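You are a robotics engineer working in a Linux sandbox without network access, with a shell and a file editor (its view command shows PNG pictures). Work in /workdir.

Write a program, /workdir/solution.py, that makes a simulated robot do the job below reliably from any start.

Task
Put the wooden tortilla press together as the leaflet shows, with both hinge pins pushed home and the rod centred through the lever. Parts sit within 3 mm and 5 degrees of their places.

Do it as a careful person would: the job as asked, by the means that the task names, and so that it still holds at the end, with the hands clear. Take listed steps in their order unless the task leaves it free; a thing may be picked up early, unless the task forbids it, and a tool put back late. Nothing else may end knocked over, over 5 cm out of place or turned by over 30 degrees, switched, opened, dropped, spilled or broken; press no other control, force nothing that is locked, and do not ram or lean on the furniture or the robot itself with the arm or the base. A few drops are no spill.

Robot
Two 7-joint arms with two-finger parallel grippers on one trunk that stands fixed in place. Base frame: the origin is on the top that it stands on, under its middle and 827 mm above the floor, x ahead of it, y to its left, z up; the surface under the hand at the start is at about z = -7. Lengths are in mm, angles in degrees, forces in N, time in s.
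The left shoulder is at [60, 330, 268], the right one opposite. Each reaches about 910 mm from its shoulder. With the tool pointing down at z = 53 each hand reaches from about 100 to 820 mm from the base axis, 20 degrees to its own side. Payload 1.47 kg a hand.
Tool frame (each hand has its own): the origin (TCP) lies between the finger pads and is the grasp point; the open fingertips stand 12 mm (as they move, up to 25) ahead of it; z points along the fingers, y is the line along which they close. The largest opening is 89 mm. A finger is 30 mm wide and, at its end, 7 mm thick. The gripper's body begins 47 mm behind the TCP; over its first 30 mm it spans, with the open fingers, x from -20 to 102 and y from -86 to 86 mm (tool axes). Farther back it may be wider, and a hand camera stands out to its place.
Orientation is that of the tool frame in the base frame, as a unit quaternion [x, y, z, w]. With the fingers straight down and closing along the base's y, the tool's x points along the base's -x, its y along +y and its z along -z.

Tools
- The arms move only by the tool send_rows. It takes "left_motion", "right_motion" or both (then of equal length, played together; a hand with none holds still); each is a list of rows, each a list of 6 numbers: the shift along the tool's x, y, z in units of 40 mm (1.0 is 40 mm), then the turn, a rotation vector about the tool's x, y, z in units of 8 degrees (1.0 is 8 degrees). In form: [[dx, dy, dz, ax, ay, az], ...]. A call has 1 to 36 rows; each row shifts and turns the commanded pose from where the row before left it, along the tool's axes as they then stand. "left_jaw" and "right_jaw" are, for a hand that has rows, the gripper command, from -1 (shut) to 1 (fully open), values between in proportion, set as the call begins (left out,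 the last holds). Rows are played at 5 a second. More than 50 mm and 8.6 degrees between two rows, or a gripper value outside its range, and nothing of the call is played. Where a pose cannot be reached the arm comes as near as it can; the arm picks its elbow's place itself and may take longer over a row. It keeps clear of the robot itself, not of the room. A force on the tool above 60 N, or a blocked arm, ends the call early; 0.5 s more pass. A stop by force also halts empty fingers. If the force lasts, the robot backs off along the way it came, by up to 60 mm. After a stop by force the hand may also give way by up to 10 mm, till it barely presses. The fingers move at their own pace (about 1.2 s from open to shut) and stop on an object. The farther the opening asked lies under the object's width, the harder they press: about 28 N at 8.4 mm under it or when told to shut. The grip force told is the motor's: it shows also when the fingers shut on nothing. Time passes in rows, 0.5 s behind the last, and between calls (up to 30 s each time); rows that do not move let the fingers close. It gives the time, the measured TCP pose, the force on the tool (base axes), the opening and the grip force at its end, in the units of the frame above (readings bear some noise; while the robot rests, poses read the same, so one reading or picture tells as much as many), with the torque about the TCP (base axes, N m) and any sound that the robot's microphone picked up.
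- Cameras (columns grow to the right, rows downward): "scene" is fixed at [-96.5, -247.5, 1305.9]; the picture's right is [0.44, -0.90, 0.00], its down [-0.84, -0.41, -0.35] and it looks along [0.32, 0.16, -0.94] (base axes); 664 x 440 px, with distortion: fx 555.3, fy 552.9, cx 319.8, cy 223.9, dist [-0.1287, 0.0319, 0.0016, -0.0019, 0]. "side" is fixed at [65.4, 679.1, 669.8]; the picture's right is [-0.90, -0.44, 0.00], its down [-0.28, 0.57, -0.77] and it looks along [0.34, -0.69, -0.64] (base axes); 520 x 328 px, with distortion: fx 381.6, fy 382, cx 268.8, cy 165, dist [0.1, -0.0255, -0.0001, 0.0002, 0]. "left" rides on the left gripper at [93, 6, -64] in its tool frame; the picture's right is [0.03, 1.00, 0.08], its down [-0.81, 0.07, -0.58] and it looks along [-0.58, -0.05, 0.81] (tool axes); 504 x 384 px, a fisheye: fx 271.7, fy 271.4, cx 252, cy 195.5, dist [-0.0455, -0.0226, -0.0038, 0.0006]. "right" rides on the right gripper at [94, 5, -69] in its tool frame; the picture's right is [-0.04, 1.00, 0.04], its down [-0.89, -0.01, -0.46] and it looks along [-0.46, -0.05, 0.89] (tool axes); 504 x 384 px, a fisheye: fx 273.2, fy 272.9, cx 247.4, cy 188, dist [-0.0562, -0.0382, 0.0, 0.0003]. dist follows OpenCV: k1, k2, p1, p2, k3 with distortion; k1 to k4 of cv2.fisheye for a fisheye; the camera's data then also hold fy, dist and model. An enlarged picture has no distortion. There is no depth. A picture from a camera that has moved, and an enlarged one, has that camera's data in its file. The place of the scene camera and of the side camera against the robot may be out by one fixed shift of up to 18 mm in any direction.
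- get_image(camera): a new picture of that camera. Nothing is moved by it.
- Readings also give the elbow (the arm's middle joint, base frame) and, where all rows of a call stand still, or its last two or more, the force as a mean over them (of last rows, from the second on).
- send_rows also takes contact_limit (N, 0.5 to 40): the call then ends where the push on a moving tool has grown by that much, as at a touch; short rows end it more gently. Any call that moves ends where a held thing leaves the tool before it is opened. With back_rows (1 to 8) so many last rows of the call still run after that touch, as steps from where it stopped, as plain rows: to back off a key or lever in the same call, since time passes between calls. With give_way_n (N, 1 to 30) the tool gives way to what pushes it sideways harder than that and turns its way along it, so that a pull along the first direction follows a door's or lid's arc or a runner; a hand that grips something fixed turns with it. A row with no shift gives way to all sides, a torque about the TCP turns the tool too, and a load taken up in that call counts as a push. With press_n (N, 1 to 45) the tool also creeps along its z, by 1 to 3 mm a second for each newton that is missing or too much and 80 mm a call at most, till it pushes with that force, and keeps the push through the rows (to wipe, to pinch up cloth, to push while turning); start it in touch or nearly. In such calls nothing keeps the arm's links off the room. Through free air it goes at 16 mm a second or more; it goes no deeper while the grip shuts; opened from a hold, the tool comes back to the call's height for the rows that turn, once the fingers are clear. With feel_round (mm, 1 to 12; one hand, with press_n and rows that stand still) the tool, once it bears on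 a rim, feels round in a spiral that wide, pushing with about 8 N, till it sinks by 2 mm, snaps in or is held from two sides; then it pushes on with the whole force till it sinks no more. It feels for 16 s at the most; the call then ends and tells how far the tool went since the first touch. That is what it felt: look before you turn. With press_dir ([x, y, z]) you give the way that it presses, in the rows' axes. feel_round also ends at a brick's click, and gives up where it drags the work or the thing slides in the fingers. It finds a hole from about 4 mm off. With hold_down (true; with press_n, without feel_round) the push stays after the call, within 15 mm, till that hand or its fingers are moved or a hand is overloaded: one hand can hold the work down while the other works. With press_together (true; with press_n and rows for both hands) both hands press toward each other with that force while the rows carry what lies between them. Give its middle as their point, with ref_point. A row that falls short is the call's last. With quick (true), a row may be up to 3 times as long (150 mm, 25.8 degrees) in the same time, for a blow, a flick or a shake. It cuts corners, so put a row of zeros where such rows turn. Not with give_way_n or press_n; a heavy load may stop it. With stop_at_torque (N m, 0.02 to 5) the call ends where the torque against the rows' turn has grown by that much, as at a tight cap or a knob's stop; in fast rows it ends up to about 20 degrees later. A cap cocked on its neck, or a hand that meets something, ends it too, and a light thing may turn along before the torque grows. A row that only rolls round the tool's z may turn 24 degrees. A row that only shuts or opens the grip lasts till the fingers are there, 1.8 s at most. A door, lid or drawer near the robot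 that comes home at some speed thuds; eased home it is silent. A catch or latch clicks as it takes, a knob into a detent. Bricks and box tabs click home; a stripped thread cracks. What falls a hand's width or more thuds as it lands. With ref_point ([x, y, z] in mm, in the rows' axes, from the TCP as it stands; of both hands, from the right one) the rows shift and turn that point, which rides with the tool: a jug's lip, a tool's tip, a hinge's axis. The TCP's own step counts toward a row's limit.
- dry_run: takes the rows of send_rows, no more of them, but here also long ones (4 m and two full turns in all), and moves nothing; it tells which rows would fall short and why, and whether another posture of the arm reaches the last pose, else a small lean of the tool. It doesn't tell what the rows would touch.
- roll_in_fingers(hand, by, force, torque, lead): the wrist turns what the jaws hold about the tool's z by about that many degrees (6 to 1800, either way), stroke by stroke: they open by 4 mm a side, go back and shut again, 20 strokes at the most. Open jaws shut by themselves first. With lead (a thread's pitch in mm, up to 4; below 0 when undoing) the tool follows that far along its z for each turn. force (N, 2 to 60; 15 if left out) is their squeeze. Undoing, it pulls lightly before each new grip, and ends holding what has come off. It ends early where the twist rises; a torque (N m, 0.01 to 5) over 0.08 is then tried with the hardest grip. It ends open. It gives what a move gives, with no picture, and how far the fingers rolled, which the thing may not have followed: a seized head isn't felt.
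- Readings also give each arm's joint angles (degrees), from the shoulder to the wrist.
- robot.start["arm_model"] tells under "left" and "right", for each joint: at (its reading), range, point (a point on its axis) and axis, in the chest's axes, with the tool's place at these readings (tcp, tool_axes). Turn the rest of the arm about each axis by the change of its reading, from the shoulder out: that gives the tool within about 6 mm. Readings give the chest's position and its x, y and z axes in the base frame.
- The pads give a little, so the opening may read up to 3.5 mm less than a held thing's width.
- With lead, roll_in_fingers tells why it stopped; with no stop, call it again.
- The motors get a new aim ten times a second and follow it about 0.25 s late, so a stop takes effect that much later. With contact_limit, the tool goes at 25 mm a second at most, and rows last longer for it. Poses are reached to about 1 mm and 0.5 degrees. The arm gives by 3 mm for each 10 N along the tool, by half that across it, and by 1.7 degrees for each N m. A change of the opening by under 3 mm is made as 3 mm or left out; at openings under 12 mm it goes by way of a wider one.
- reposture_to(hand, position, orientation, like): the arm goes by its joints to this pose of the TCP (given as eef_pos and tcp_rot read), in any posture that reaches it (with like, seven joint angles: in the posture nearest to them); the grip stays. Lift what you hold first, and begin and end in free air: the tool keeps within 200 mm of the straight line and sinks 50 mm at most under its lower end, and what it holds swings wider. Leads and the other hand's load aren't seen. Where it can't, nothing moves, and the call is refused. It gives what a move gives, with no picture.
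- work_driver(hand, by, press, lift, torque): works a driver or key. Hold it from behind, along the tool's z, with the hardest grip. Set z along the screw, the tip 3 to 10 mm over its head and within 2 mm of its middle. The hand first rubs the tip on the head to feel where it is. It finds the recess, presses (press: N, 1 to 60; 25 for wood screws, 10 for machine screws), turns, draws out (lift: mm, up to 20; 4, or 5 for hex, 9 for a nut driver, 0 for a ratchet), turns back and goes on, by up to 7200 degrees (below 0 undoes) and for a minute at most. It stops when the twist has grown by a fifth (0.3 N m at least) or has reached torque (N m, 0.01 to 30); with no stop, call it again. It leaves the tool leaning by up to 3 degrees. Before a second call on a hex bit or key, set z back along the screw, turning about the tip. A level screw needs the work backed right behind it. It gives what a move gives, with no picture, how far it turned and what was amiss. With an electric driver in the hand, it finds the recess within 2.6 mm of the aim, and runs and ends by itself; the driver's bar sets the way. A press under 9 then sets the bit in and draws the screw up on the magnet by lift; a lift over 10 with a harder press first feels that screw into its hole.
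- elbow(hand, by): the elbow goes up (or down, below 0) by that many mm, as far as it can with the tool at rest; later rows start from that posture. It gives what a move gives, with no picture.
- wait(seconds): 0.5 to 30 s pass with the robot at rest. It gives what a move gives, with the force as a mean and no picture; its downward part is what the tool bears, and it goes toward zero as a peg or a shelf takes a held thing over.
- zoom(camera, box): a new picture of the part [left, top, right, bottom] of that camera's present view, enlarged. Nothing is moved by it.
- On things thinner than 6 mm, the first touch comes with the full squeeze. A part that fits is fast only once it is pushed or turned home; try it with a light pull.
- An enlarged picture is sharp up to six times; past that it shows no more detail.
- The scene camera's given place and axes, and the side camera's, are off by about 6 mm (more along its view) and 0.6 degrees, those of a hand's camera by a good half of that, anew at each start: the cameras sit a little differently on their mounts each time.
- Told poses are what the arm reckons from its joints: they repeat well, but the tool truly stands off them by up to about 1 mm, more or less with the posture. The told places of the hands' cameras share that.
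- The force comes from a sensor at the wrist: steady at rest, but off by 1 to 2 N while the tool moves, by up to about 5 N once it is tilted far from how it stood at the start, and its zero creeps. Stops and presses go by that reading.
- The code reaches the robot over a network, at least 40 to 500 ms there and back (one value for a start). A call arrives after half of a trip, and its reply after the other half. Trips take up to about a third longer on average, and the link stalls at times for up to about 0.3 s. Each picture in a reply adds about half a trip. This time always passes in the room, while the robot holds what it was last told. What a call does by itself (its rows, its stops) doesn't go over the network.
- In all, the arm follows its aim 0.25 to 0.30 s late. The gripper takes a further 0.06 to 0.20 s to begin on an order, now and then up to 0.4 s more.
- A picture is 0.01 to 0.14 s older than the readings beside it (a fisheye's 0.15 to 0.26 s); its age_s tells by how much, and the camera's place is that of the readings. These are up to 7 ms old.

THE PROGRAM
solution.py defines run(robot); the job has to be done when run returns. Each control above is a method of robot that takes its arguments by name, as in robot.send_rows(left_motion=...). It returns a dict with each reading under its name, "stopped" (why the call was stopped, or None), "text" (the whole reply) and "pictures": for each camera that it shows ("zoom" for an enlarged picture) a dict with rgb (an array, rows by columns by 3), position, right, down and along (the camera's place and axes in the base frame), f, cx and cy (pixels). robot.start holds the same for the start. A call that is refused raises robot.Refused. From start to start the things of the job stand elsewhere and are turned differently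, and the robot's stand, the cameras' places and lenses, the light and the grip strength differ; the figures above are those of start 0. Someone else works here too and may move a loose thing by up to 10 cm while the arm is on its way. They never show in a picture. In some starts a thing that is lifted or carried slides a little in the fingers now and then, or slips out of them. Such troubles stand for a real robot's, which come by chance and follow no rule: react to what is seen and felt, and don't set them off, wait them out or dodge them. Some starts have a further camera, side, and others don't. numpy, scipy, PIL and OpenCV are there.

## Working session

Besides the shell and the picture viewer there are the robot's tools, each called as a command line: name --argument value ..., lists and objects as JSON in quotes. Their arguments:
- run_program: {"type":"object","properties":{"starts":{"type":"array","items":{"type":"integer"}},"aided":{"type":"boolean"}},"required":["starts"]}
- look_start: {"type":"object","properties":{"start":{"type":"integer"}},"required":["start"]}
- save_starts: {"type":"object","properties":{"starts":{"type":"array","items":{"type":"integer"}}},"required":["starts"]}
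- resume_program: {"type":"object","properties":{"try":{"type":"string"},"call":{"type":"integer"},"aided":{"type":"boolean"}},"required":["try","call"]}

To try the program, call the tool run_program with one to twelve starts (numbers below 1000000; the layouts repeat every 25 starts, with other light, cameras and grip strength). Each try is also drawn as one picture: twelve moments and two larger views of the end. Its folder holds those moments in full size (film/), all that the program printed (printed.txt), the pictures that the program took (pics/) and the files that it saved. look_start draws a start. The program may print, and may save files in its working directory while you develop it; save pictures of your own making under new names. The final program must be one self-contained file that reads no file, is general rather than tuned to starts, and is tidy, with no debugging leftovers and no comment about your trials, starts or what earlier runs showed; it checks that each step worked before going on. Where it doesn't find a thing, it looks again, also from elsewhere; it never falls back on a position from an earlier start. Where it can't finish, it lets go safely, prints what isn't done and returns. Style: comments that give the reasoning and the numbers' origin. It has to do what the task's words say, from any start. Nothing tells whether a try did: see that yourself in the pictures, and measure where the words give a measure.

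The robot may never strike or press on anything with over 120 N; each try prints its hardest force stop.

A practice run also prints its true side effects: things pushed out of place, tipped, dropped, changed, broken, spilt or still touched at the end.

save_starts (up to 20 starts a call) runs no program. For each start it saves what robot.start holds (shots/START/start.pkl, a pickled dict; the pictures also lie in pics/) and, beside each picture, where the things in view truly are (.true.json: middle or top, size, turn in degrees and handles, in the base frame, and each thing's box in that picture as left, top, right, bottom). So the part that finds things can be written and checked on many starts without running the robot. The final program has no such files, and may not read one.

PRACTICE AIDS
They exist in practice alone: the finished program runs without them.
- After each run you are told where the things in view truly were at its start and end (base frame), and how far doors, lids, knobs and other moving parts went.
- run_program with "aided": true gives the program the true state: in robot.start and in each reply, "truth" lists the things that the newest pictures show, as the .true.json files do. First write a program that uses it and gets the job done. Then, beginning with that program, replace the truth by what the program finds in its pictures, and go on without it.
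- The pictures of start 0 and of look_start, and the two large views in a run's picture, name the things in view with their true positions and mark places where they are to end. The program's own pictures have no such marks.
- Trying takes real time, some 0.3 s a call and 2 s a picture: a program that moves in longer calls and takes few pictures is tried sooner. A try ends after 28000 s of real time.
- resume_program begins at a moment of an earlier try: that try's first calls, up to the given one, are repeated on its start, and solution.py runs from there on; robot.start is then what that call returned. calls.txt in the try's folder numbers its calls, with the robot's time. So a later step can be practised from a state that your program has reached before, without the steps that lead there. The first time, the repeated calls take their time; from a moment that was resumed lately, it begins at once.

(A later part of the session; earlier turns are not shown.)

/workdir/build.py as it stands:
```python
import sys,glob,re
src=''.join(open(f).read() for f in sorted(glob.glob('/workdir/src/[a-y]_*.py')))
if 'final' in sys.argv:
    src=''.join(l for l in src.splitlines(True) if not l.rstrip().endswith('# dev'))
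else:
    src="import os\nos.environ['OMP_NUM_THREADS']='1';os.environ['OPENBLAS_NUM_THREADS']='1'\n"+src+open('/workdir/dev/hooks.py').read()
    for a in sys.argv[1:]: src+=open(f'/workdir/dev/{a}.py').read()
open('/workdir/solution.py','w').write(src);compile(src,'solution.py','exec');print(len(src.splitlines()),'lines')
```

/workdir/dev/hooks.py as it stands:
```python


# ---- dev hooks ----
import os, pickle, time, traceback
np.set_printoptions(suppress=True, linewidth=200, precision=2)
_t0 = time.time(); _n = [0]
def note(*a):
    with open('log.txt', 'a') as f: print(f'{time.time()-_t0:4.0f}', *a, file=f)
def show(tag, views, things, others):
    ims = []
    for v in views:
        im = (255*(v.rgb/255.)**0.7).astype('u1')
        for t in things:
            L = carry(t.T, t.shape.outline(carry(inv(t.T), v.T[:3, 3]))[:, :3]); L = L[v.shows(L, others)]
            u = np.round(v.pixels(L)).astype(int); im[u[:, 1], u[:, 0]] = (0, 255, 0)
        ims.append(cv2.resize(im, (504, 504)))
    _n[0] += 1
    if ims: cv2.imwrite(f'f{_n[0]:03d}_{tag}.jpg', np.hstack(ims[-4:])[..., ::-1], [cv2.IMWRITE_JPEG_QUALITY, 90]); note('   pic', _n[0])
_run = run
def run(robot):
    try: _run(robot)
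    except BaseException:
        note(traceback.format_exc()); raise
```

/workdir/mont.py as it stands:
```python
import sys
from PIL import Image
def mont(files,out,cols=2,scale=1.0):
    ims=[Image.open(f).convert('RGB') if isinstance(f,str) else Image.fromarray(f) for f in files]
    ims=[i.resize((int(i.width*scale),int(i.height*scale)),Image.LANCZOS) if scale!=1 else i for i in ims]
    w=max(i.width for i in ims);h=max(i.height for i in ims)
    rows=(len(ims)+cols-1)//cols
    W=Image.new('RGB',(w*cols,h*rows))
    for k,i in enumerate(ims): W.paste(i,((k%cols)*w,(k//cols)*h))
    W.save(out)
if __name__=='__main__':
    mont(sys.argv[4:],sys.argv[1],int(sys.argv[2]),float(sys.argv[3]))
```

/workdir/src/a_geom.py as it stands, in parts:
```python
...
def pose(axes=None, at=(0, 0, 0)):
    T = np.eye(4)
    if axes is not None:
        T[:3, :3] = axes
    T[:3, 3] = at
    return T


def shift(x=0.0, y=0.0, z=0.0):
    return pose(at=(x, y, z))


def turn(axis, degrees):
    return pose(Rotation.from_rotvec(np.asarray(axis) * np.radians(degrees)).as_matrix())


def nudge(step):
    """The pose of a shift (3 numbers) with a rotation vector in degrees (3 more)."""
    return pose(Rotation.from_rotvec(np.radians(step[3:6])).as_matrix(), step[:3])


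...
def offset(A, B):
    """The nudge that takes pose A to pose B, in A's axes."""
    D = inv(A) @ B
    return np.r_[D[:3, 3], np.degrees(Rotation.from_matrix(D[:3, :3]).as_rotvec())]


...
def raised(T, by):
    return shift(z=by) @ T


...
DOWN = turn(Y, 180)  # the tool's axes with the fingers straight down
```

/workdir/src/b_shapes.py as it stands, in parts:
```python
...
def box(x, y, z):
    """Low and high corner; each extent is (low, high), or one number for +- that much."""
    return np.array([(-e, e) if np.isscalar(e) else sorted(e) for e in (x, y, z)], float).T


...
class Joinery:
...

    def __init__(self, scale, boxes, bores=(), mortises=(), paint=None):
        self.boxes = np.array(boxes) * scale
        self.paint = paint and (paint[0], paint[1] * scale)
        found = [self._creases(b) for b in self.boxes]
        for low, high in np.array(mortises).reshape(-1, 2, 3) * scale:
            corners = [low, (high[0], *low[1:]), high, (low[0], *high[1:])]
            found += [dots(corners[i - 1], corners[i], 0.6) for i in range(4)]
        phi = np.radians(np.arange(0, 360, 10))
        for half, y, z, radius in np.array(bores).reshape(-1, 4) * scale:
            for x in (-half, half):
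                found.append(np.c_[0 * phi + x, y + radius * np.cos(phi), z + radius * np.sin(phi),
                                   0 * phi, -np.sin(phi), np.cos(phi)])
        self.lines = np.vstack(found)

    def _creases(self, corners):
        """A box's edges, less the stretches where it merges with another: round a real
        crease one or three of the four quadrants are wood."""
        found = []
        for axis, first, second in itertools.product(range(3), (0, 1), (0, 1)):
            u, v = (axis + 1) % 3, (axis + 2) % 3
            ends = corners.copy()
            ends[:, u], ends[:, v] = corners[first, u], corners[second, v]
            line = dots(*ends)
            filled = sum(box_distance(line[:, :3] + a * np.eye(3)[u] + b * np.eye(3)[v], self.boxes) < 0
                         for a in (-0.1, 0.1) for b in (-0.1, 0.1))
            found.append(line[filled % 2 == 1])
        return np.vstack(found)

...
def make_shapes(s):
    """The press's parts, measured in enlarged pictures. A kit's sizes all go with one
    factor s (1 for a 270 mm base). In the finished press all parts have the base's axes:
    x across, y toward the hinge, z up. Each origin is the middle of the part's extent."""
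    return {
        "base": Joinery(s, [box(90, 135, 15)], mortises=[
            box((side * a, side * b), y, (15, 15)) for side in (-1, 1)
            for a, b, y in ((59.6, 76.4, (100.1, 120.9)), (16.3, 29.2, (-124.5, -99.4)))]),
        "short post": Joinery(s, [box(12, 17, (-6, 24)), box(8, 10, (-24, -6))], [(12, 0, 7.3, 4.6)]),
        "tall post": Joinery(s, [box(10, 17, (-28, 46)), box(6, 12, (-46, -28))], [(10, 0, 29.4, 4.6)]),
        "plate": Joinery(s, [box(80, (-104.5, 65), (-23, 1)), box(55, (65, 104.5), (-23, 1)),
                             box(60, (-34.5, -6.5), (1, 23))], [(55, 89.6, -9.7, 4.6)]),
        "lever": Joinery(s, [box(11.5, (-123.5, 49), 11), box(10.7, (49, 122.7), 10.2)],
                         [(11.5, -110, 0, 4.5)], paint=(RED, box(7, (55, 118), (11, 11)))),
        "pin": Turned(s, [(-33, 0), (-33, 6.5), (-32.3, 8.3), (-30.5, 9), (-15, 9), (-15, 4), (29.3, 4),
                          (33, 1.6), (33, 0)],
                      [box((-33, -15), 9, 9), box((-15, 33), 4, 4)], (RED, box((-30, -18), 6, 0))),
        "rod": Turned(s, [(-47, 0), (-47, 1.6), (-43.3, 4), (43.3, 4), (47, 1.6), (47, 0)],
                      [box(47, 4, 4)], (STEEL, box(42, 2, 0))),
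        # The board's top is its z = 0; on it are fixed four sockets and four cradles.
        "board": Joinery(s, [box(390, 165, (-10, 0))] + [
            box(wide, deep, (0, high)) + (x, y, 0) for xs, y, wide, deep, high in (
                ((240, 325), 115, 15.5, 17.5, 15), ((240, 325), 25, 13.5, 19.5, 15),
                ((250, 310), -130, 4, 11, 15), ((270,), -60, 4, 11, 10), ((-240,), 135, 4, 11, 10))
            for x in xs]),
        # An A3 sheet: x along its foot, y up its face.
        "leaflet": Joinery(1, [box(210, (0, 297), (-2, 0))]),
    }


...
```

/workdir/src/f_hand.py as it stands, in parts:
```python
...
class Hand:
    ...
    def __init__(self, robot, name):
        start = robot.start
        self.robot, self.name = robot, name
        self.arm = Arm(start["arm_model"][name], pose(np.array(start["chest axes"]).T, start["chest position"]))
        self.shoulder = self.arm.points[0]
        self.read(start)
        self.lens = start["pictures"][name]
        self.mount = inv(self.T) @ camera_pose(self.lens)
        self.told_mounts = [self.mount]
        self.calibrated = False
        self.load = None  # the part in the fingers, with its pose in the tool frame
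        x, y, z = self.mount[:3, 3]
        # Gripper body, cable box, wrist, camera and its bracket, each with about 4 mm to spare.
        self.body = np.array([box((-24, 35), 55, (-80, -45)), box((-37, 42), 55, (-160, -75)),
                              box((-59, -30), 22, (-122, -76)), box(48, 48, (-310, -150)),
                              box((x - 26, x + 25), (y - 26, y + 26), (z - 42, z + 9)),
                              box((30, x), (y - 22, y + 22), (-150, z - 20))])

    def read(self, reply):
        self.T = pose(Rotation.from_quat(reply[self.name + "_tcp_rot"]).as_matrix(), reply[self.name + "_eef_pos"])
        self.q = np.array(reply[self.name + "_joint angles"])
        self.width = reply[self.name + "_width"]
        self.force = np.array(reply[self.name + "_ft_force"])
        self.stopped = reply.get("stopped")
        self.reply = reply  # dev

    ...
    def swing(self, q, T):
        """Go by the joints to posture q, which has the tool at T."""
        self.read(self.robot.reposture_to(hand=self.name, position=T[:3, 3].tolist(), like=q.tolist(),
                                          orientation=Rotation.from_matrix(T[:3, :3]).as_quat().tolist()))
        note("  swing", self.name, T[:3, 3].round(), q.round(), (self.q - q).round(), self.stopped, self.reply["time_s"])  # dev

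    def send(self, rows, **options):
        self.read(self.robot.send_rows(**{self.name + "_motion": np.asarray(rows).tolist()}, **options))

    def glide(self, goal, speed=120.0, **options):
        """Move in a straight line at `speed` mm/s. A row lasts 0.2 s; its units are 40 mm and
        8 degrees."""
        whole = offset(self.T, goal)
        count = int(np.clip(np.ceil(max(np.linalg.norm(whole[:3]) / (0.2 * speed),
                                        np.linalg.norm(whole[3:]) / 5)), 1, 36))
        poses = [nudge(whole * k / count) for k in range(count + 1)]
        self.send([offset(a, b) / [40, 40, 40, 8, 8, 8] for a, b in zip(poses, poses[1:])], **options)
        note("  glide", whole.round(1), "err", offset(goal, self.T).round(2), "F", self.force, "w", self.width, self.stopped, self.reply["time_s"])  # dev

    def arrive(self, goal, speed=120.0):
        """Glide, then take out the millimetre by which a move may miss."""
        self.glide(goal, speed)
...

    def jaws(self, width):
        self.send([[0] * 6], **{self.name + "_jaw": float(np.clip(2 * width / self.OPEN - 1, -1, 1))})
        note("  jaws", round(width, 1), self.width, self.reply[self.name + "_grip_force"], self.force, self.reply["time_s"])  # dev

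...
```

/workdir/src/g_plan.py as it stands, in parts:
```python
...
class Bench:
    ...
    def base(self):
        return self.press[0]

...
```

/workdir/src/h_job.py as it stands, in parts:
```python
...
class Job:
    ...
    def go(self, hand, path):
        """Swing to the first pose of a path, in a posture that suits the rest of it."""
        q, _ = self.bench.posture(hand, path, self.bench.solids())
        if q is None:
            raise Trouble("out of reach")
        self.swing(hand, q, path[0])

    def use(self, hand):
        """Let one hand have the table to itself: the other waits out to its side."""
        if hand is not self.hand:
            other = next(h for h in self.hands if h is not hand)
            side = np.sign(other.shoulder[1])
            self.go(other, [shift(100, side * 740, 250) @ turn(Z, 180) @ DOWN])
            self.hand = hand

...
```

```bash
cd /workdir && cut -c1-230 runs/011_start0/log.txt | head -75; ls runs/011_start0
```

```text
   1 MOVE short post left 0.86 [511.   -56.    53.02] lean 0 0 [-0.   -0.   26.02] [-0. -1. -0.] 39.753846153846155
   3   swing right [ 358. -572.  313.] [   7.  -29.  -36.  125.  -20.   76. -111.] [-0.  0.  0. -0.  0. -0.  0.] None 2.8
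   5   swing right [ 100. -740.  250.] [-68. -12. -15. 126.  -3.  66. -82.] [ 2. -0. -2. -0. -0.  0.  0.] None 5.1
   7   swing left [456. -13. 243.] [ 39.  10.   2. 102.   0.  68. -74.] [-2. -0.  3.  0. -0. -0.  0.] None 7.5
  10   swing left [511. -56. 153.] [41. 28.  0. 92. -0. 60. -9.] [-1. -0.  1.  0. -0. -0.  0.] None 9.7
  12 calibrate left 0.98 [-0.19 -3.   -0.93 -0.1   0.24  0.21]
  15   swing left [441.  14. 157.] [ 39.  -0.   0. 137.   9.  24. -19.] [-3. -0.  3.  0. -0. -0.  0.] None 13.4
  17 refit short post 2 0.91 [-0.2   0.04 -0.12  0.34 -0.18  0.26]
  17    pic 1
  19   swing left [511. -56. 178.] [41. 26.  0. 90. -0. 64. -9.] [ 1.  0. -1. -0.  1.  0. -0.] None 16.8
  20   glide [ 0.1  0.  90.8 -0.   0.   0. ] err [-0.61 -0.31  0.21  0.03 -0.02 -0.04] F [-0.6  0.   0. ] w 39.7 None 18.2
  22 refit short post 3 0.88 [-0.02 -0.01  0.12 -0.09 -0.01  0.02]
  22    pic 2
  22 refit short post 1 0.82 [-0.03  0.12 -0.01 -0.03  0.    0.01]
  22    pic 3
  23   glide [ 0.8  0.2  7.1 -0.   0.1  0. ] err [ 0.61  0.28  0.02  0.03 -0.11 -0.02] F [-0.5  0.  -0.1] w 39.7 None 20.6
  24   glide [-0.6 -0.3 -0.  -0.   0.1  0. ] err [-0.49 -0.12  0.12  0.03 -0.11 -0.02] F [-0.7  0.2 -0.1] w 39.7 None 21.4
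  25   glide [ 0.5  0.1 -0.1 -0.   0.1  0. ] err [ 0.23 -0.04  0.02 -0.19  0.5  -0.02] F [ 0.   0.1 -0.2] w 39.7 None 22.3
  27   glide [-0.3  0.  27.4  0.2 -0.5  0. ] err [-0.2  -0.14  0.92 -0.02 -0.21 -0.02] F [-0.8 -0.1 -0.2] w 39.7 None 24.2
  28   glide [ 0.2  0.1 -0.9  0.   0.2  0. ] err [-0.37 -0.42 -0.38  0.03 -0.11 -0.02] F [-0.5  0.  -0.1] w 39.7 None 25.1
  28   glide [ 0.4  0.4  0.4 -0.   0.1  0. ] err [ 0.73 -0.01  0.02  0.03 -0.11 -0.02] F [-0.7 -0.1 -0.2] w 39.7 None 26.0
  29   glide [-0.7  0.  -0.  -0.   0.1  0. ] err [-0.35 -0.13 -0.18  0.03 -0.11 -0.02] F [-0.6  0.   0.1] w 39.7 None 26.9
  32   jaws 0 23.6 27.6 [-0.1 -0.1  0.2] 28.3
  36   glide [  -0.8   -0.5 -124.8    0.     0.     0. ] err [-0.55  0.19  0.32 -0.06  0.15 -0.  ] F [-0.3 -0.1 -0.2] w 23.6 None 30.2
  41   swing left [479. -63. 178.] [ 37.  23.   8.  96.  -3.  62. -71.] [-1.  0.  2. -0. -1.  0.  0.] None 32.5
  45   swing left [448. -69. 178.] [  33.   20.   15.  101.   -6.   60. -133.] [-2.  0.  2. -0. -1.  0.  1.] None 34.6
  51   swing left [539.  43. 178.] [   7.   39.   30.   74.   -8.   89. -147.] [-0.  0.  1. -0. -0.  0.  0.] None 37.6
  53 refit press 2 0.92 [-0.18  0.46 -0.93  0.    0.   -0.01]
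  53    pic 4
  54 in hand short post 0.85 [-1.53  0.09  1.55 -0.15 -0.72  0.33]
  54    pic 5
  57   swing left [447. -69. 180.] [  33.   20.   15.  100.   -5.   61. -134.] [-2. -0.  2.  0. -1. -0.  1.] None 40.7
  60   glide [-1.   0.3 88.5 -0.1  0.3 -0.1] err [ 0.12 -0.23 -0.15 -0.12  0.2   0.06] F [-0.6  0.2  0.1] w 23.6 None 42.1
  62 in hand short post 0.69 [ 0.01 -0.01 -0.16  0.07  1.65 -0.  ]
  62    pic 6
  63 refit press 3 0.87 [ 0.05  0.05 -0.16  0.    0.    0.04]
  63    pic 7
  65   glide [-0.4 -0.1  5.3  0.  -1.9 -0.1] err [-0.7  -0.02 -0.06  0.14  0.01  0.11] F [-0.2  0.4 -0.7] w 23.6 None 44.9
  66   glide [ 0.7  0.   0.1 -0.1 -0.  -0.1] err [-0.5  -0.13  0.04  0.14  0.01  0.11] F [-0.1  0.  -0.4] w 23.6 None 45.7
  68   glide [ 0.5  0.1 -0.  -0.1 -0.  -0.1] err [ 1.02  0.3   0.11 -0.43  0.37 -0.46] F [-0.2  0.1 -0.6] w 23.6 None 46.6
  70   glide [-0.1 -0.1  3.7  0.1 -0.1  0.1] err [-0.34 -0.13 -0.19 -0.07 -0.05 -0.08] F [-0.4  0.  -0.3] w 23.6 None 47.7
  72   glide [ 0.2  0.1  3.9  0.1 -0.   0.2] err [-1.07  0.16 -0.48  0.42 -0.35  0.41] F [1.3 0.2 0.4] w 23.6 None 48.8
  76   glide [ 1.  -0.2  4.2 -0.4  0.3 -0.3] err [-0.72 -0.1  -1.08 -0.12 -0.51 -0.35] F [3.4 0.1 1.7] w 23.6 None 50.0
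  79   glide [0.6 0.  4.8 0.2 0.4 0.4] err [-0.94 -0.03 -0.58 -0.05  0.24  0.15] F [ 3.8 -0.4  1.4] w 23.6 None 51.3
  83   glide [ 0.8 -0.   4.3  0.1 -0.3 -0.1] err [ 0.03 -0.31  0.21  0.09 -0.28 -0.04] F [ 4.7 -0.3  1.3] w 23.6 None 52.6
  86   glide [-0.1  0.3  3.5 -0.   0.2  0.1] err [-0.05 -0.46 -1.79 -0.2   0.36 -0.12] F [2.1 1.9 6. ] w 23.6 None 53.6
  86 pushed (np.float64(0.2773989156278063), np.float64(0.3907002035507764), np.float64(0.4312999364459134))
  88   jaws 33.8 34.1 0.1 [-0.9  0.   0. ] 55.4
  89   glide [ -0.9   0.2 -88.2   0.    0.    0. ] err [2.16 0.5  3.7  0.01 0.46 0.  ] F [-0.2  0.4 -0.3] w 34.1 None 56.8
  94   swing left [545. -65. 157.] [  23.   59.   30.   43.  -12.   98. -139.] [-0. -0.  1.  0. -0. -0. -0.] None 60.8
  95 refit press 2 0.9 [ 0.48 -0.84  0.02  0.    0.    0.13]
  95    pic 8
  96 refit short post 2 0.9 [-0.01 -1.29  0.52  0.12 -0.15  0.2 ]
  96    pic 9
  96 seen short post [0.78 0.76 0.32]
  96 MOVE short post left 1.61 [ 290.3  -330.48   53.43] lean 15 15 [-0.   -3.69 26.43] [-0.   -0.97 -0.26] 39.753846153846155
  98   swing left [ 325. -355.  156.] [  55.   52.   30.   60.  -35.   62. -138.] [-0.  0.  1.  0. -1.  0.  0.] None 64.5
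 102   swing left [ 318. -331.  156.] [  62.   53.   15.   53.  -17.   72. -101.] [-1. -0.  1.  0. -1. -0.  1.] None 67.8
 103   swing left [ 296. -322.  153.] [ 70.  53.   0.  50.  -0.  77. -63.] [-0.  0. -0. -1.  0.  0. -0.] None 69.4
 105 refit short post 2 0.88 [-0.47  0.15 -0.79 -0.1   0.37  0.42]
 105    pic 10
 107   swing left [ 291. -330.  179.] [  63.   40.   15.   73.  -21.   57. -139.] [ 1.  0. -1. -0.  1.  0. -1.] None 73.2
 109   glide [22.6 -0.  85.6 -0.  -0.1 -0. ] err [-0.69  0.19 -0.73 -0.02  0.   -0.06] F [-1.  -0.1  0.5] w 40.0 None 74.7
 111 refit short post 3 0.86 [ 0.05  0.01  0.16 -0.02 -0.03  0.07]
 111    pic 11
 111 refit short post 1 0.84 [ 0.1   0.15  0.01 -0.02 -0.03  0.01]
 111    pic 12
 112   glide [ 1.7 -0.6  6.7  0.1  0.1 -0.1] err [-0.46  0.23 -0.52 -0.06 -0.12  0.13] F [-0.7  0.   0. ] w 40.0 None 77.1
 112   glide [ 0.5 -0.2  0.5  0.1  0.1 -0.1] err [-0.09 -0.06  0.83 -0.06 -0.12  0.13] F [-0.7  0.   0.1] w 40.0 None 77.9
 113   glide [ 0.1  0.1 -0.8  0.1  0.1 -0.1] err [ 0.38  0.41 -0.64  0.29  0.07 -0.64] F [-0.7  0.4 -0.5] w 40.0 None 78.8
 115   glide [ 7.3 -0.4 29.7 -0.3 -0.1  0.6] err [ 0.05 -0.32  0.2  -0.14  0.02  0.03] F [-0.6  0.3  0.1] w 40.0 None 80.9
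 116   glide [-0.   0.3 -0.2  0.1 -0.  -0. ] err [-0.05 -0.46 -0.19 -0.03 -0.02  0.02] F [-0.6  0.2  0.1] w 40.0 None 81.8
 117   glide [ 0.1  0.5  0.2  0.   0.  -0. ] err [-0.03 -0.46 -0.09 -0.03 -0.02  0.02] F [-0.4  0.4  0. ] w 40.0 None 82.6
 118   glide [ 0.   0.5  0.1  0.   0.  -0. ] err [-0.45  0.86 -0.08 -0.03 -0.02  0.02] F [-0.8  0.1  0.1] w 40.0 None 83.5
 120   jaws 0 23.6 28.2 [-0.7  0.3  0.1] 85.0
calls.txt
f001_refit.jpg
f002_refit.jpg
f003_refit.jpg
f004_press.jpg
f005_hand.jpg
f006_hand.jpg
f007_press.jpg
f008_press.jpg
f009_refit.jpg
f010_refit.jpg
f011_refit.jpg
f012_refit.jpg
f013_press.jpg
f014_hand.jpg
f015_hand.jpg
f016_press.jpg
f017_press.jpg
f018_refit.jpg
f019_refit.jpg
f020_refit.jpg
f021_refit.jpg
f022_press.jpg
f023_hand.jpg
f024_hand.jpg
f025_press.jpg
f026_press.jpg
f027_refit.jpg
f028_refit.jpg
film
film.png
log.txt
pics
printed.txt
solution.py
```

```bash
cd /workdir && tail -n +76 runs/011_start0/log.txt | grep -v -e swing -e pic | cut -c1-210 | head -24;  grep -v -e swing -e pic -e glide runs/011_start10/log.txt | cut -c1-160 | head -40; cd runs/011_start0; python ../../mont.py ../../v/a.png 4 0.9 f005* f006* f015* f003*
```

```text
 123   glide [ -32.3    0.8 -121.4    0.     0.     0. ] err [ 0.67 -0.49  1.07 -0.05  0.15  0.11] F [-0.4 -0.4 -0.1] w 23.6 None 86.9
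 140 refit press 2 0.88 [-0.21  0.01  0.66  0.    0.    0.02]
 141 in hand short post 0.77 [-1.24  0.03  0.85  0.09 -1.28 -0.01]
 150   glide [20.3 -0.1 85.   0.1 -0.1  0. ] err [-0.65  0.22 -0.84  0.07  0.05 -0.17] F [-0.5 -0.4 -0.1] w 23.6 None 100.1
 153 in hand short post 0.83 [-0.13 -0.05  0.03  0.03  0.42  0.01]
 154 refit press 3 0.9 [ 0.15  0.03 -0.16  0.    0.    0.03]
 156   glide [ 2.  -0.3  5.7 -0.1 -0.5  0. ] err [ 0.58 -0.09  0.62 -0.23  0.01  0.03] F [-0.7  0.1 -0.1] w 23.6 None 102.7
 157   glide [-0.6  0.1 -0.6  0.2 -0.  -0. ] err [-0.84  0.27 -0.15  0.33 -0.12 -0.04] F [-1.  -0.1 -0.4] w 23.6 None 103.5
 159   glide [ 0.8 -0.3  0.2 -0.3  0.1  0. ] err [ 0.35 -0.29 -0.25 -0.23  0.01  0.03] F [-0.6  0.2 -0.4] w 23.6 None 104.4
 160   glide [ 0.9  0.   3.6  0.  -0.  -0. ] err [-0.21 -0.44 -0.2   0.08 -0.   -0.01] F [-0.6 -0.1  0.2] w 23.6 None 105.5
 163   glide [ 1.1  0.5  3.9 -0.  -0.   0. ] err [-1.15 -0.86 -3.31  0.04  0.   -0.  ] F [-2.1  0.7  7.1] w 23.6 None 106.8
 166   glide [ 2.   0.9  7.   0.  -0.  -0. ] err [-4.33 -0.56 -4.    0.3  -0.46 -0.27] F [ 0.6  0.9 13.7] w 23.6 None 108.3
 170   glide [ 5.2  0.7  7.6 -0.3  0.5  0.3] err [-5.72 -0.33 -2.87  0.26 -1.15 -0.15] F [ 6.6 -0.2 16.6] w 23.6 None 109.9
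 174   glide [ 6.7  0.4  6.4 -0.2  1.2  0.1] err [ 4.8   1.5   5.06 -0.16  0.59  0.13] F [5.6 1.1 7.3] w 23.6 None 111.6
 177   glide [-3.9 -1.4 -1.5  0.2 -0.6 -0.1] err [ 3.94  1.36  1.41 -0.19  0.71  0.25] F [-1.2  3.7  7.8] w 23.6 None 113.0
 177 pushed (np.float64(3.8882115765069543), np.float64(4.0842547683689725), np.float64(0.7743634874519294))
 180   jaws 33.8 34.1 0.1 [-0.8  0.1  0.1] 114.7
 182   glide [-22.3   0.6 -92.4   0.    0.    0. ] err [ 2.09 -1.59  3.02  0.13  0.45 -0.01] F [-0.4  0.   0.2] w 34.1 None 116.2
 190 refit press 2 0.7 [-0.01 -6.48 -0.34  0.    0.    0.82]
 190 refit short post 2 0.27 [-0.02 -0.16  0.07  0.04 -0.88  0.23]
 190 seen short post [3.47 3.49 1.21]
 190 MOVE short post right 1.08 [450.63  67.57  60.42] lean 1 0 [-0.   -0.   26.02] [-0. -1. -0.] 39.753846153846155
 200 calibrate right 0.98 [ 3.46  0.14  7.73  0.06  0.03 -0.25]
 205 refit short post 2 0.27 [0.39 2.79 0.74 0.16 0.41 0.28]
   1 MOVE short post right 1.19 [ 501.   -380.     58.08] lean 0 0 [ 0.    0.   26.08] [ 0.  1. -0.] 39.815384615384616
  14 calibrate right 0.95 [-2.91  0.57 -0.51  0.42 -0.04 -0.28]
  19 refit short post 2 0.85 [ 0.58 -1.6  -0.34 -0.57  0.01 -0.43]
  25 refit short post 3 0.91 [ 0.15  0.05 -0.55 -0.16 -0.09 -0.2 ]
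  25 refit short post 1 0.85 [ 0.09 -0.04 -0.06 -0.02  0.02  0.01]
  34   jaws 0 23.5 28.1 [0.3 0.1 0. ] 31.7
  48 refit press 2 0.84 [ 0.43 -1.25 -0.82  0.    0.    0.31]
  49 in hand short post 0.71 [-0.41  0.02  3.53  0.08 -1.17 -0.03]
  56 in hand short post 0.75 [-0.2   0.08  0.21  0.11 -0.81 -0.09]
  58 refit press 3 0.81 [-0.01  0.05 -0.18  0.    0.   -0.01]
  73 pushed (np.float64(12.54063363297064), np.float64(1.605910921668663), np.float64(0.3373751508173736))
  75   jaws 33.8 34.1 0.0 [ 0.   0.  -0.3] 55.8
  82 refit press 2 0.82 [-0.58  1.6   0.05  0.    0.    0.08]
  82 refit short post 2 0.38 [ 0.54 -0.16 -0.36 -0.34 -1.25 -0.11]
  82 seen short post [12.13  0.7   1.19]
  83 MOVE short post right 0.42 [442.29 -74.32  81.09] lean 1 0 [ 0.    0.   26.08] [ 0.  1. -0.] 39.815384615384616
  91 refit short post 2 0.35 [ 0.01  0.26 -0.7  -0.15 -1.07 -0.19]
  95 refit short post 3 0.32 [ 0.04 -0.02 -0.06 -0.01 -0.15  0.  ]
  95 refit short post 1 0.26 [-0.04 -0.02 -0.    0.   -0.02 -0.02]
 103   jaws 0 24.0 27.4 [ 0.2  0.  -0.1] 82.5
 119 refit press 2 0.92 [ 0.71 -0.14  0.05  0.    0.   -0.03]
 120 in hand short post 0.21 [-0.63  0.01  0.48  0.03  0.85  0.01]
 129 in hand short post 0.12 [0.66 0.03 1.71 0.01 3.33 0.03]
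 131 refit press 3 0.86 [-0.01  0.04 -0.15  0.    0.   -0.01]
 158 pushed (np.float64(10.832185592815861), np.float64(1.3274614548501111), np.float64(0.2594697806641141))
 161   jaws 33.8 34.3 0.0 [ 0.2  0.  -0.3] 107.9
 169 refit press 2 0.9 [-1.13  1.33  0.54  0.    0.   -0.19]
 169 refit short post 2 0.22 [-4.9   5.13 -0.27 -1.76 -0.11 -0.31]
 169 seen short post [10.29  0.93  0.34]
 169 MOVE short post right 0.29 [456.7  59.8  79.7] lean 0 0 [ 0.    0.   26.08] [ 0.  1. -0.] 39.815384615384616
 177 refit short post 2 0.22 [-5.04  5.21 -0.05 -2.04  0.7  -0.45]
 177 TROUBLE Lost(<<run_path>.Thing object at 0x7f2b39a0fbb0>)
 179 MOVE short post right 0.3 [459.    60.    70.08] lean 0 0 [ 0.    0.   26.08] [ 0.  1. -0.] 39.815384615384616
 187 refit short post 2 0.88 [ 0.4  -1.36 -1.06 -0.03  0.06  0.24]
 193 refit short post 3 0.89 [ 0.03 -0.05 -0.14  0.03  0.01  0.05]
 193 refit short post 1 0.9 [ 0.04 -0.05 -0.03  0.    0.   -0.02]
 202   jaws 0 23.5 27.9 [-0.1  0.  -0.5] 142.7
 216 pushed (np.float64(0.5114600235966265), np.float64(0.6480625509389984), np.float64(0.0023796345387847016))
 219   jaws 33.8 34.1 0.0 [ 0.  -0.1 -0.3] 150.1
 226 refit press 2 0.94 [ 0.66 -0.06 -0.42  0.    0.    0.26]
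```

View /workdir/v/a.png

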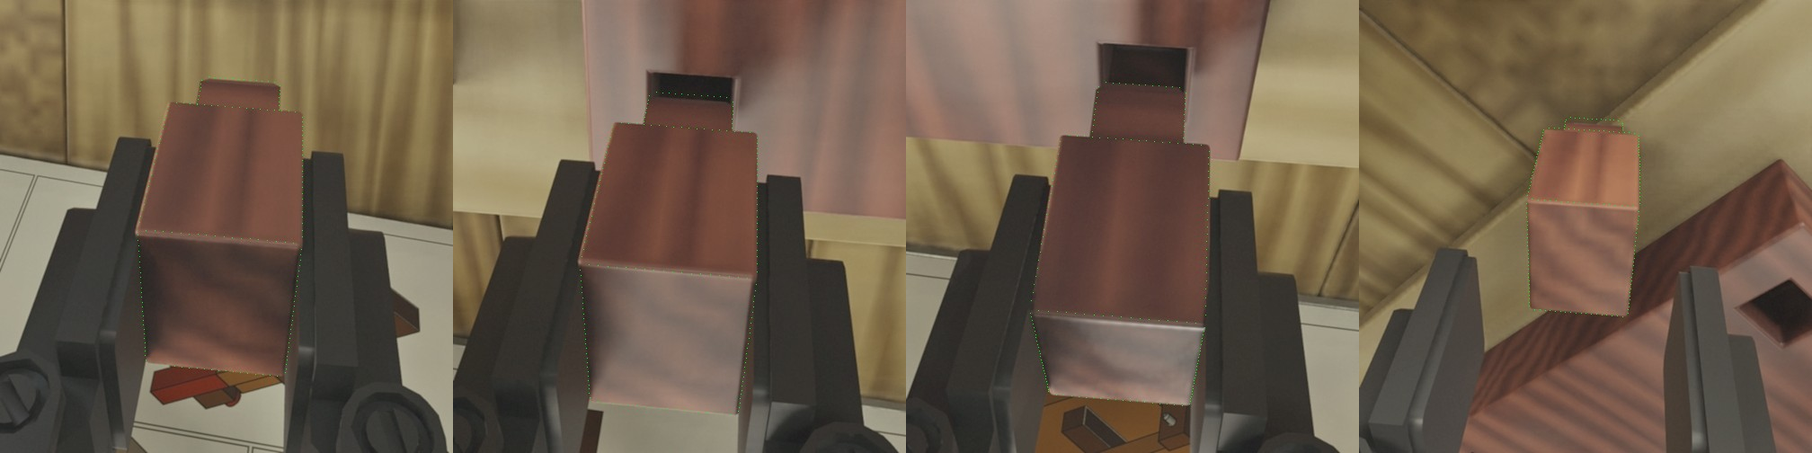

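```bash
cd /workdir && python - <<'E'
s=open('src/f_hand.py').read()
a=s.index("    def glide(");b=s.index("    def jaws")
s=s[:a]+'''    def glide(self, goal, speed=120.0, **options):
        """Move in a straight line at `speed` mm/s. A row lasts 0.2 s, its units are 40 mm and
        8 degrees, and it adds to the pose last commanded, not to the one reached."""
        whole = offset(self.aim, goal)
        count = int(np.clip(np.ceil(max(np.linalg.norm(whole[:3]) / (0.2 * speed),
                                        np.linalg.norm(whole[3:]) / 5)), 1, 36))
        poses = [nudge(whole * k / count) for k in range(count + 1)]
        self.send([offset(a, b) / [40, 40, 40, 8, 8, 8] for a, b in zip(poses, poses[1:])], **options)
        self.aim = self.T if self.stopped else goal
        note("  glide", whole.round(1), "err", offset(goal, self.T).round(2), "F", self.force, "w", self.width, self.stopped, self.reply["time_s"])  # dev

'''+s[b:]
s=s.replace('''        self.read(start)
''','''        self.read(start)
        self.aim = self.T
''').replace('''        note("  swing"''','''        self.aim = self.T if self.stopped else T
        note("  swing"''')
open('src/f_hand.py','w').write(s)
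s=open('src/b_shapes.py').read()
s=s.replace("mortises=(), paint=None):","mortises=(), paint=None, rounding=1.0):").replace("self._creases(b) for","self._creases(b, rounding) for").replace("def _creases(self, corners):","def _creases(self, corners, rounding):")
s=s.replace('''        crease one or three of the four quadrants are wood."""''','''        crease one or three of the four quadrants are wood. An edge rounded by some radius
        shows 0.29 of that inside both faces."""''')
s=s.replace('''            found.append(line[filled % 2 == 1])''','''            line[filled == 1, u] += 0.29 * rounding * (1 - 2 * first)
            line[filled == 1, v] += 0.29 * rounding * (1 - 2 * second)
            found.append(line[filled % 2 == 1])''')
s=s.replace("box(8, 10, (-24, -6))], [(12, 0, 7.3, 4.6)]),","box(8, 10, (-22, -6)), box(6, 8, (-24, -22))],\n                              [(12, 0, 7.3, 4.6)]),")
s=s.replace("box(6, 12, (-46, -28))], [(10, 0, 29.4, 4.6)]),","box(6, 12, (-44, -28)), box(4, 10, (-46, -44))],\n                             [(10, 0, 29.4, 4.6)]),")
s=s.replace("[(55, 89.6, -9.7, 4.6)]),","[(55, 89.6, -9.7, 4.6)], rounding=1.5),")
open('src/b_shapes.py','w').write(s)
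E
cat > dev/t_rows.py <<'E'
def _work(self):
    self.survey();b=self.bench;h=self.hands[0];self.use(h)
    top=b.base.T[2,3]+15*b.scale
    P=shift(340,0,top+70)@turn(Z,90)@DOWN
    self.go(h,[raised(P,60),P]);h.glide(P);h.jaws(0)
    for d in([0,0,-1],[1,0,0],[0,1,0]):
        note('dir',d)
        for k in range(8): P=pose(at=3*np.array(d))@P;h.glide(P,6)
    note('still')
    for k in range(3): h.glide(P)
    for sp,lim in((5,4),(10,4),(25,8)):
        note('contact',sp,lim)
        h.glide(shift(340,0,top+33)@turn(Z,90)@DOWN)
        h.glide(raised(h.aim,-20),sp,contact_limit=lim);note(h.T[2,3]-top,h.reply['text'][:150] if sp==5 else '')
        h.glide(h.aim);h.glide(raised(h.aim,10))
    note('lateral')
    P=b.base.T@shift(115*b.scale,0,28)@DOWN
    h.glide(raised(h.aim,80));self.go(h,[raised(P,90),P]);h.glide(P)
    for k in range(8): P=P@shift(x=3);h.glide(P,6)
    h.glide(raised(h.aim,80))
Job.work=_work
E
python build.py aided t_rows
```

```text
1281 lines
```

run_program --starts '[10]' --aided true

```text
start 10: the program ran to its end; ended at 86 s after 60 calls; force stops 0; side effects: none; picture: runs/012_start10/film.png
truly, at the start (base frame, mm): press base middle [340.0, 3.0, 23.0], turned -96.0 degrees; short hinge post middle [353.0, -299.0, 32.0], turned 140.0 degrees; tall lever post middle [201.0, -200.0, 54.0], turned -137.0 degrees; hinge pin middle [461.0, 334.0, 15.0], turned -149.0 degrees; short hinge post middle [501.0, -380.0, 32.0], turned -112.0 degrees; tall lever post middle [435.0, -338.0, 54.0], turned -35.0 degrees; hinge pin middle [509.0, -153.0, 15.0], turned -93.0 degrees; pressing plate middle [301.0, 225.0, 31.0], turned -6.0 degrees; press lever middle [352.0, -149.0, 19.0], turned 90.0 degrees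; lever rod middle [233.0, -299.0, 22.0], turned 92.0 degrees; tortilla press board middle [349.0, -16.0, 11.0], turned -88.0 degrees; tortilla press leaflet middle [713.0, 22.0, 131.0], turned -85.0 degrees
truly, at the end (base frame, mm): press base middle [342.0, 18.0, 23.0], turned -96.0 degrees; short hinge post middle [353.0, -299.0, 32.0], turned 140.0 degrees; tall lever post middle [201.0, -200.0, 54.0], turned -137.0 degrees; hinge pin middle [460.0, 335.0, 15.0], turned -150.0 degrees; short hinge post middle [501.0, -380.0, 32.0], turned -112.0 degrees; tall lever post middle [435.0, -338.0, 54.0], turned -35.0 degrees; hinge pin middle [511.0, -153.0, 15.0], turned -92.0 degrees; pressing plate middle [301.0, 225.0, 31.0], turned -6.0 degrees; press lever middle [352.0, -149.0, 19.0], turned 90.0 degrees; lever rod middle [233.0, -299.0, 22.0], turned 92.0 degrees; tortilla press board middle [349.0, -16.0, 11.0], turned -88.0 degrees; tortilla press leaflet middle [713.0, 22.0, 131.0], turned -85.0 degrees
```

```bash
cd /workdir && cut -c6-260 runs/012_start10/log.txt | sed 's/glide \[[^]]*\]//; s/  */ /g'
```

```text
 swing right [ 387. -568. 295.] [-75. -19. 33. 122. 11. 73. 89.] [ 5. 1. -4. -0. -2. -0. 1.] None 2.1
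 swing right [ 308. -652. 287.] [-78. -17. 22. 123. 8. 71. 31.] [-1. -0. 1. 0. -0. -0. -0.] None 4.2
 swing right [ 210. -711. 271.] [-81. -14. 11. 125. 4. 68. -27.] [ 1. -0. -1. 0. -0. -0. 0.] None 6.2
 swing right [ 100. -740. 250.] [-84. -12. 0. 126. -0. 66. -84.] [ 4. -0. -4. 0. -1. -0. 1.] None 8.3
 swing left [372. 9. 249.] [ 47. -5. -1. 119. -0. 66. -89.] [-3. 0. 3. 0. 0. -0. -0.] None 10.2
 swing left [340. 0. 168.] [ 50. -3. 0. 131. 0. 52. -40.] [-6. 0. 6. -0. 0. 0. -0.] None 12.1
 err [-0.1 0.1 0.38 0. 0. 0.16] F [ 0.1 -0.2 0.1] w 88.9 None 13.4
 jaws 0 0.0 20.7 [-0.3 -0.1 -0.2] 15.5
dir [0, 0, -1]
 err [ 0.2 0.5 -0.32 0. 0. 0.16] F [ 0. -0.3 -0.3] w 0.0 None 16.8
 err [0.3 0.4 0.18 0. 0. 0.16] F [ 0.1 -0.2 -0.4] w 0.0 None 18.2
 err [0.2 0.4 0.48 0. 0. 0.16] F [-0.2 0.1 -0.3] w 0.0 None 19.5
 err [ 0.2 0.2 -0.42 0. 0. 0.16] F [-0.2 0.1 -0.3] w 0.0 None 20.9
 err [ 0.2 -0.1 -0.12 0. 0. 0.16] F [-0.2 -0.2 0. ] w 0.0 None 22.2
 err [-0.7 -0.1 0.18 0. 0. 0.16] F [-0.1 -0.1 0. ] w 0.0 None 23.5
 err [-0.2 -0.3 0.58 0. 0. 0.16] F [-0.2 -0.2 0. ] w 0.0 None 24.8
 err [-0.4 -0.2 -0.52 0. 0. 0.16] F [ 0. 0. -0.1] w 0.0 None 26.2
dir [1, 0, 0]
 err [-0.3 0.2 -0.12 0. 0. 0.16] F [ 0. 0.3 -0.1] w 0.0 None 27.5
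 err [-0.4 0.4 -0.12 0. 0. 0.16] F [-0.2 0.1 -0.1] w 0.0 None 28.8
 err [-0.2 -0.3 0.28 0. 0. 0.16] F [-0.2 0. -0.2] w 0.0 None 30.1
 err [ 0.2 -0.6 0.08 0. 0. 0.16] F [-0.1 0. -0.2] w 0.0 None 31.5
 err [ 0.4 0.6 -0.02 0. 0. 0.16] F [-0.2 0. -0.1] w 0.0 None 32.9
 err [0.4 0.1 0.38 0. 0. 0.16] F [-0.2 -0.2 0. ] w 0.0 None 34.2
 err [0.4 0.1 0.18 0. 0. 0.16] F [-0.1 0. -0.2] w 0.0 None 35.5
 err [-0.5 -0.8 0.28 0. 0. 0.16] F [ 0. -0.2 -0.2] w 0.0 None 36.9
dir [0, 1, 0]
 err [ 0. -0.5 0.48 0. 0. 0.16] F [-0.1 0.1 -0.2] w 0.0 None 38.2
 err [-0.3 -0.5 0.48 0. 0. 0.16] F [ 0. 0.2 -0.1] w 0.0 None 39.5
 err [ 0.6 -0.2 0.08 0. 0. 0.16] F [-0.3 -0.2 0. ] w 0.0 None 40.9
 err [ 0.2 -0.1 0.48 0. 0. 0.16] F [-0.1 -0.1 -0.2] w 0.0 None 42.2
 err [-0.3 0. 0.68 0. 0. 0.16] F [-0.1 -0.1 0. ] w 0.0 None 43.5
 err [-0.1 -0.3 0.48 0. 0. 0.16] F [0. 0. 0.] w 0.0 None 44.9
 err [ 0.5 -0.3 0.18 0. 0. 0.16] F [0. 0. 0.1] w 0.0 None 46.1
 err [-0.2 0. 0.38 0. 0. 0.16] F [ 0.2 -0.2 0. ] w 0.0 None 47.5
still
 err [0.1 0. 0.38 0. 0. 0.16] F [ 0.1 -0.3 0. ] w 0.0 None 48.4
 err [0. 0. 0.38 0. 0. 0.16] F [ 0.2 -0.1 -0.1] w 0.0 None 49.4
 err [0.1 0. 0.38 0. 0. 0.16] F [ 0.1 -0.3 0. ] w 0.0 None 50.2
contact 5 4
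 err [-0.2 0.6 -0.02 -0. -0.16 0.16] F [ 0.7 -0.2 -0.1] w 0.0 None 51.4
 err [ 0.1 -0.2 -11.42 0. 0. 0.16] F [-0.1 0. -0.2] w 0.0 stopped in row 11 (left hand): the force on the tool changed by as much as was asked; the commanded pose now lies on the row's line, as far along as
24.41538461538461 time_s: 54.4
eef_pos: [340.2, -0.1, 62.3]
tcp_rot: [-0.706, 0.708, 0.0, 0.0]
ft_force: [-0.1, 0.0, -0.2]
torque: [0.0, -0.01, 0.01
 err [0. 0. 0. 0. 0. 0.] F [-0.1 -0.1 -0.1] w 0.0 None 55.3
 err [-0.2 0.5 0. 0. 0. 0. ] F [-0.2 0. -0.4] w 0.0 None 56.3
contact 10 4
 err [ 0.2 0.7 -0.52 0. 0. 0.16] F [-0.1 -0.3 0. ] w 0.0 None 57.2
 err [ 0.3 0.2 -11.62 0. 0. 0.16] F [0. 0.1 0. ] w 0.0 stopped in row 7 (left hand): the force on the tool changed by as much as was asked; the commanded pose now lies on the row's line, as far along as the
24.615384615384613 
 err [0. 0. 0. 0. 0. 0.] F [ 0.1 0.2 -0.2] w 0.0 None 60.2
 err [-0.6 0.6 -0.1 0. 0. 0. ] F [-0.1 -0.1 -0.1] w 0.0 None 61.1
contact 25 8
 err [-0.2 -0.5 -0.32 -0. 0. -0.32] F [ 0. -0.2 0. ] w 0.0 None 62.0
 err [ -0. -0.3 -11.42 -0. 0. -0.32] F [0.1 0. 0.1] w 0.0 stopped in row 4 (left hand): the force on the tool changed by as much as was asked; the commanded pose now lies on the row's line, as far along as the
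24.41538461538461 
 err [0.1 0. 0. 0. 0. 0. ] F [-0.5 0.5 1.9] w 0.0 None 64.4
 err [-0.4 0.3 0.3 0. 0. 0. ] F [-0.1 -0.1 -0.2] w 0.0 None 65.3
lateral
 err [-0.9 0.69 -0.2 0. 0. 0. ] F [-0.3 0.1 -0.2] w 0.0 None 66.9
 swing left [337. -55. 148.] [ 60. 7. -6. 123. 2. 51. 50.] [-1. -0. 1. -0. -0. -0. -0.] None 69.6
 swing left [ 328. -110. 141.] [ 73. 15. -15. 114. 5. 52. 139.] [-2. -0. 2. 0. -1. -0. 1.] None 72.3
 err [ 0.11 0.22 -0.3 0. 0. 0.16] F [ 0. 0.3 -0.2] w 0.0 None 73.8
 err [-0.22 -0.26 0.2 0. 0. 0.16] F [-0.1 -0.2 -0.2] w 0.0 None 75.1
 err [ 0.09 0.6 0.3 -0.16 0.01 0.08] F [-0.1 0. -0.1] w 0.0 None 76.4
 err [ 0.16 0.17 0.3 -0.16 0.01 0.08] F [ 0.2 -0.1 -0.2] w 0.0 None 77.7
 err [-1.77 -0.14 0.2 -0.26 -0.23 0.16] F [ 0.3 -3.3 -0.1] w 0.0 None 79.1
 err [-2.1 -0.62 -0.5 -0.09 -0.24 0.16] F [-0.9 -3.4 -0.1] w 0.0 None 80.4
 err [-2.43 -0.1 -0.8 -0.26 -0.23 0.32] F [-1.2 -4.1 0.6] w 0.0 None 81.8
 err [-2.72 -0.08 -0.9 -0.26 -0.23 0.32] F [-1.2 -4. 0.5] w 0.0 None 83.1
 err [-2.08 0.14 -1.1 -0.26 -0.23 0.16] F [-1. -4. 0.5] w 0.0 None 84.4
 err [ 0.56 -0.64 -0.5 -0.16 0.01 0.16] F [ 0. 0. -0.1] w 0.0 None 86.0
```

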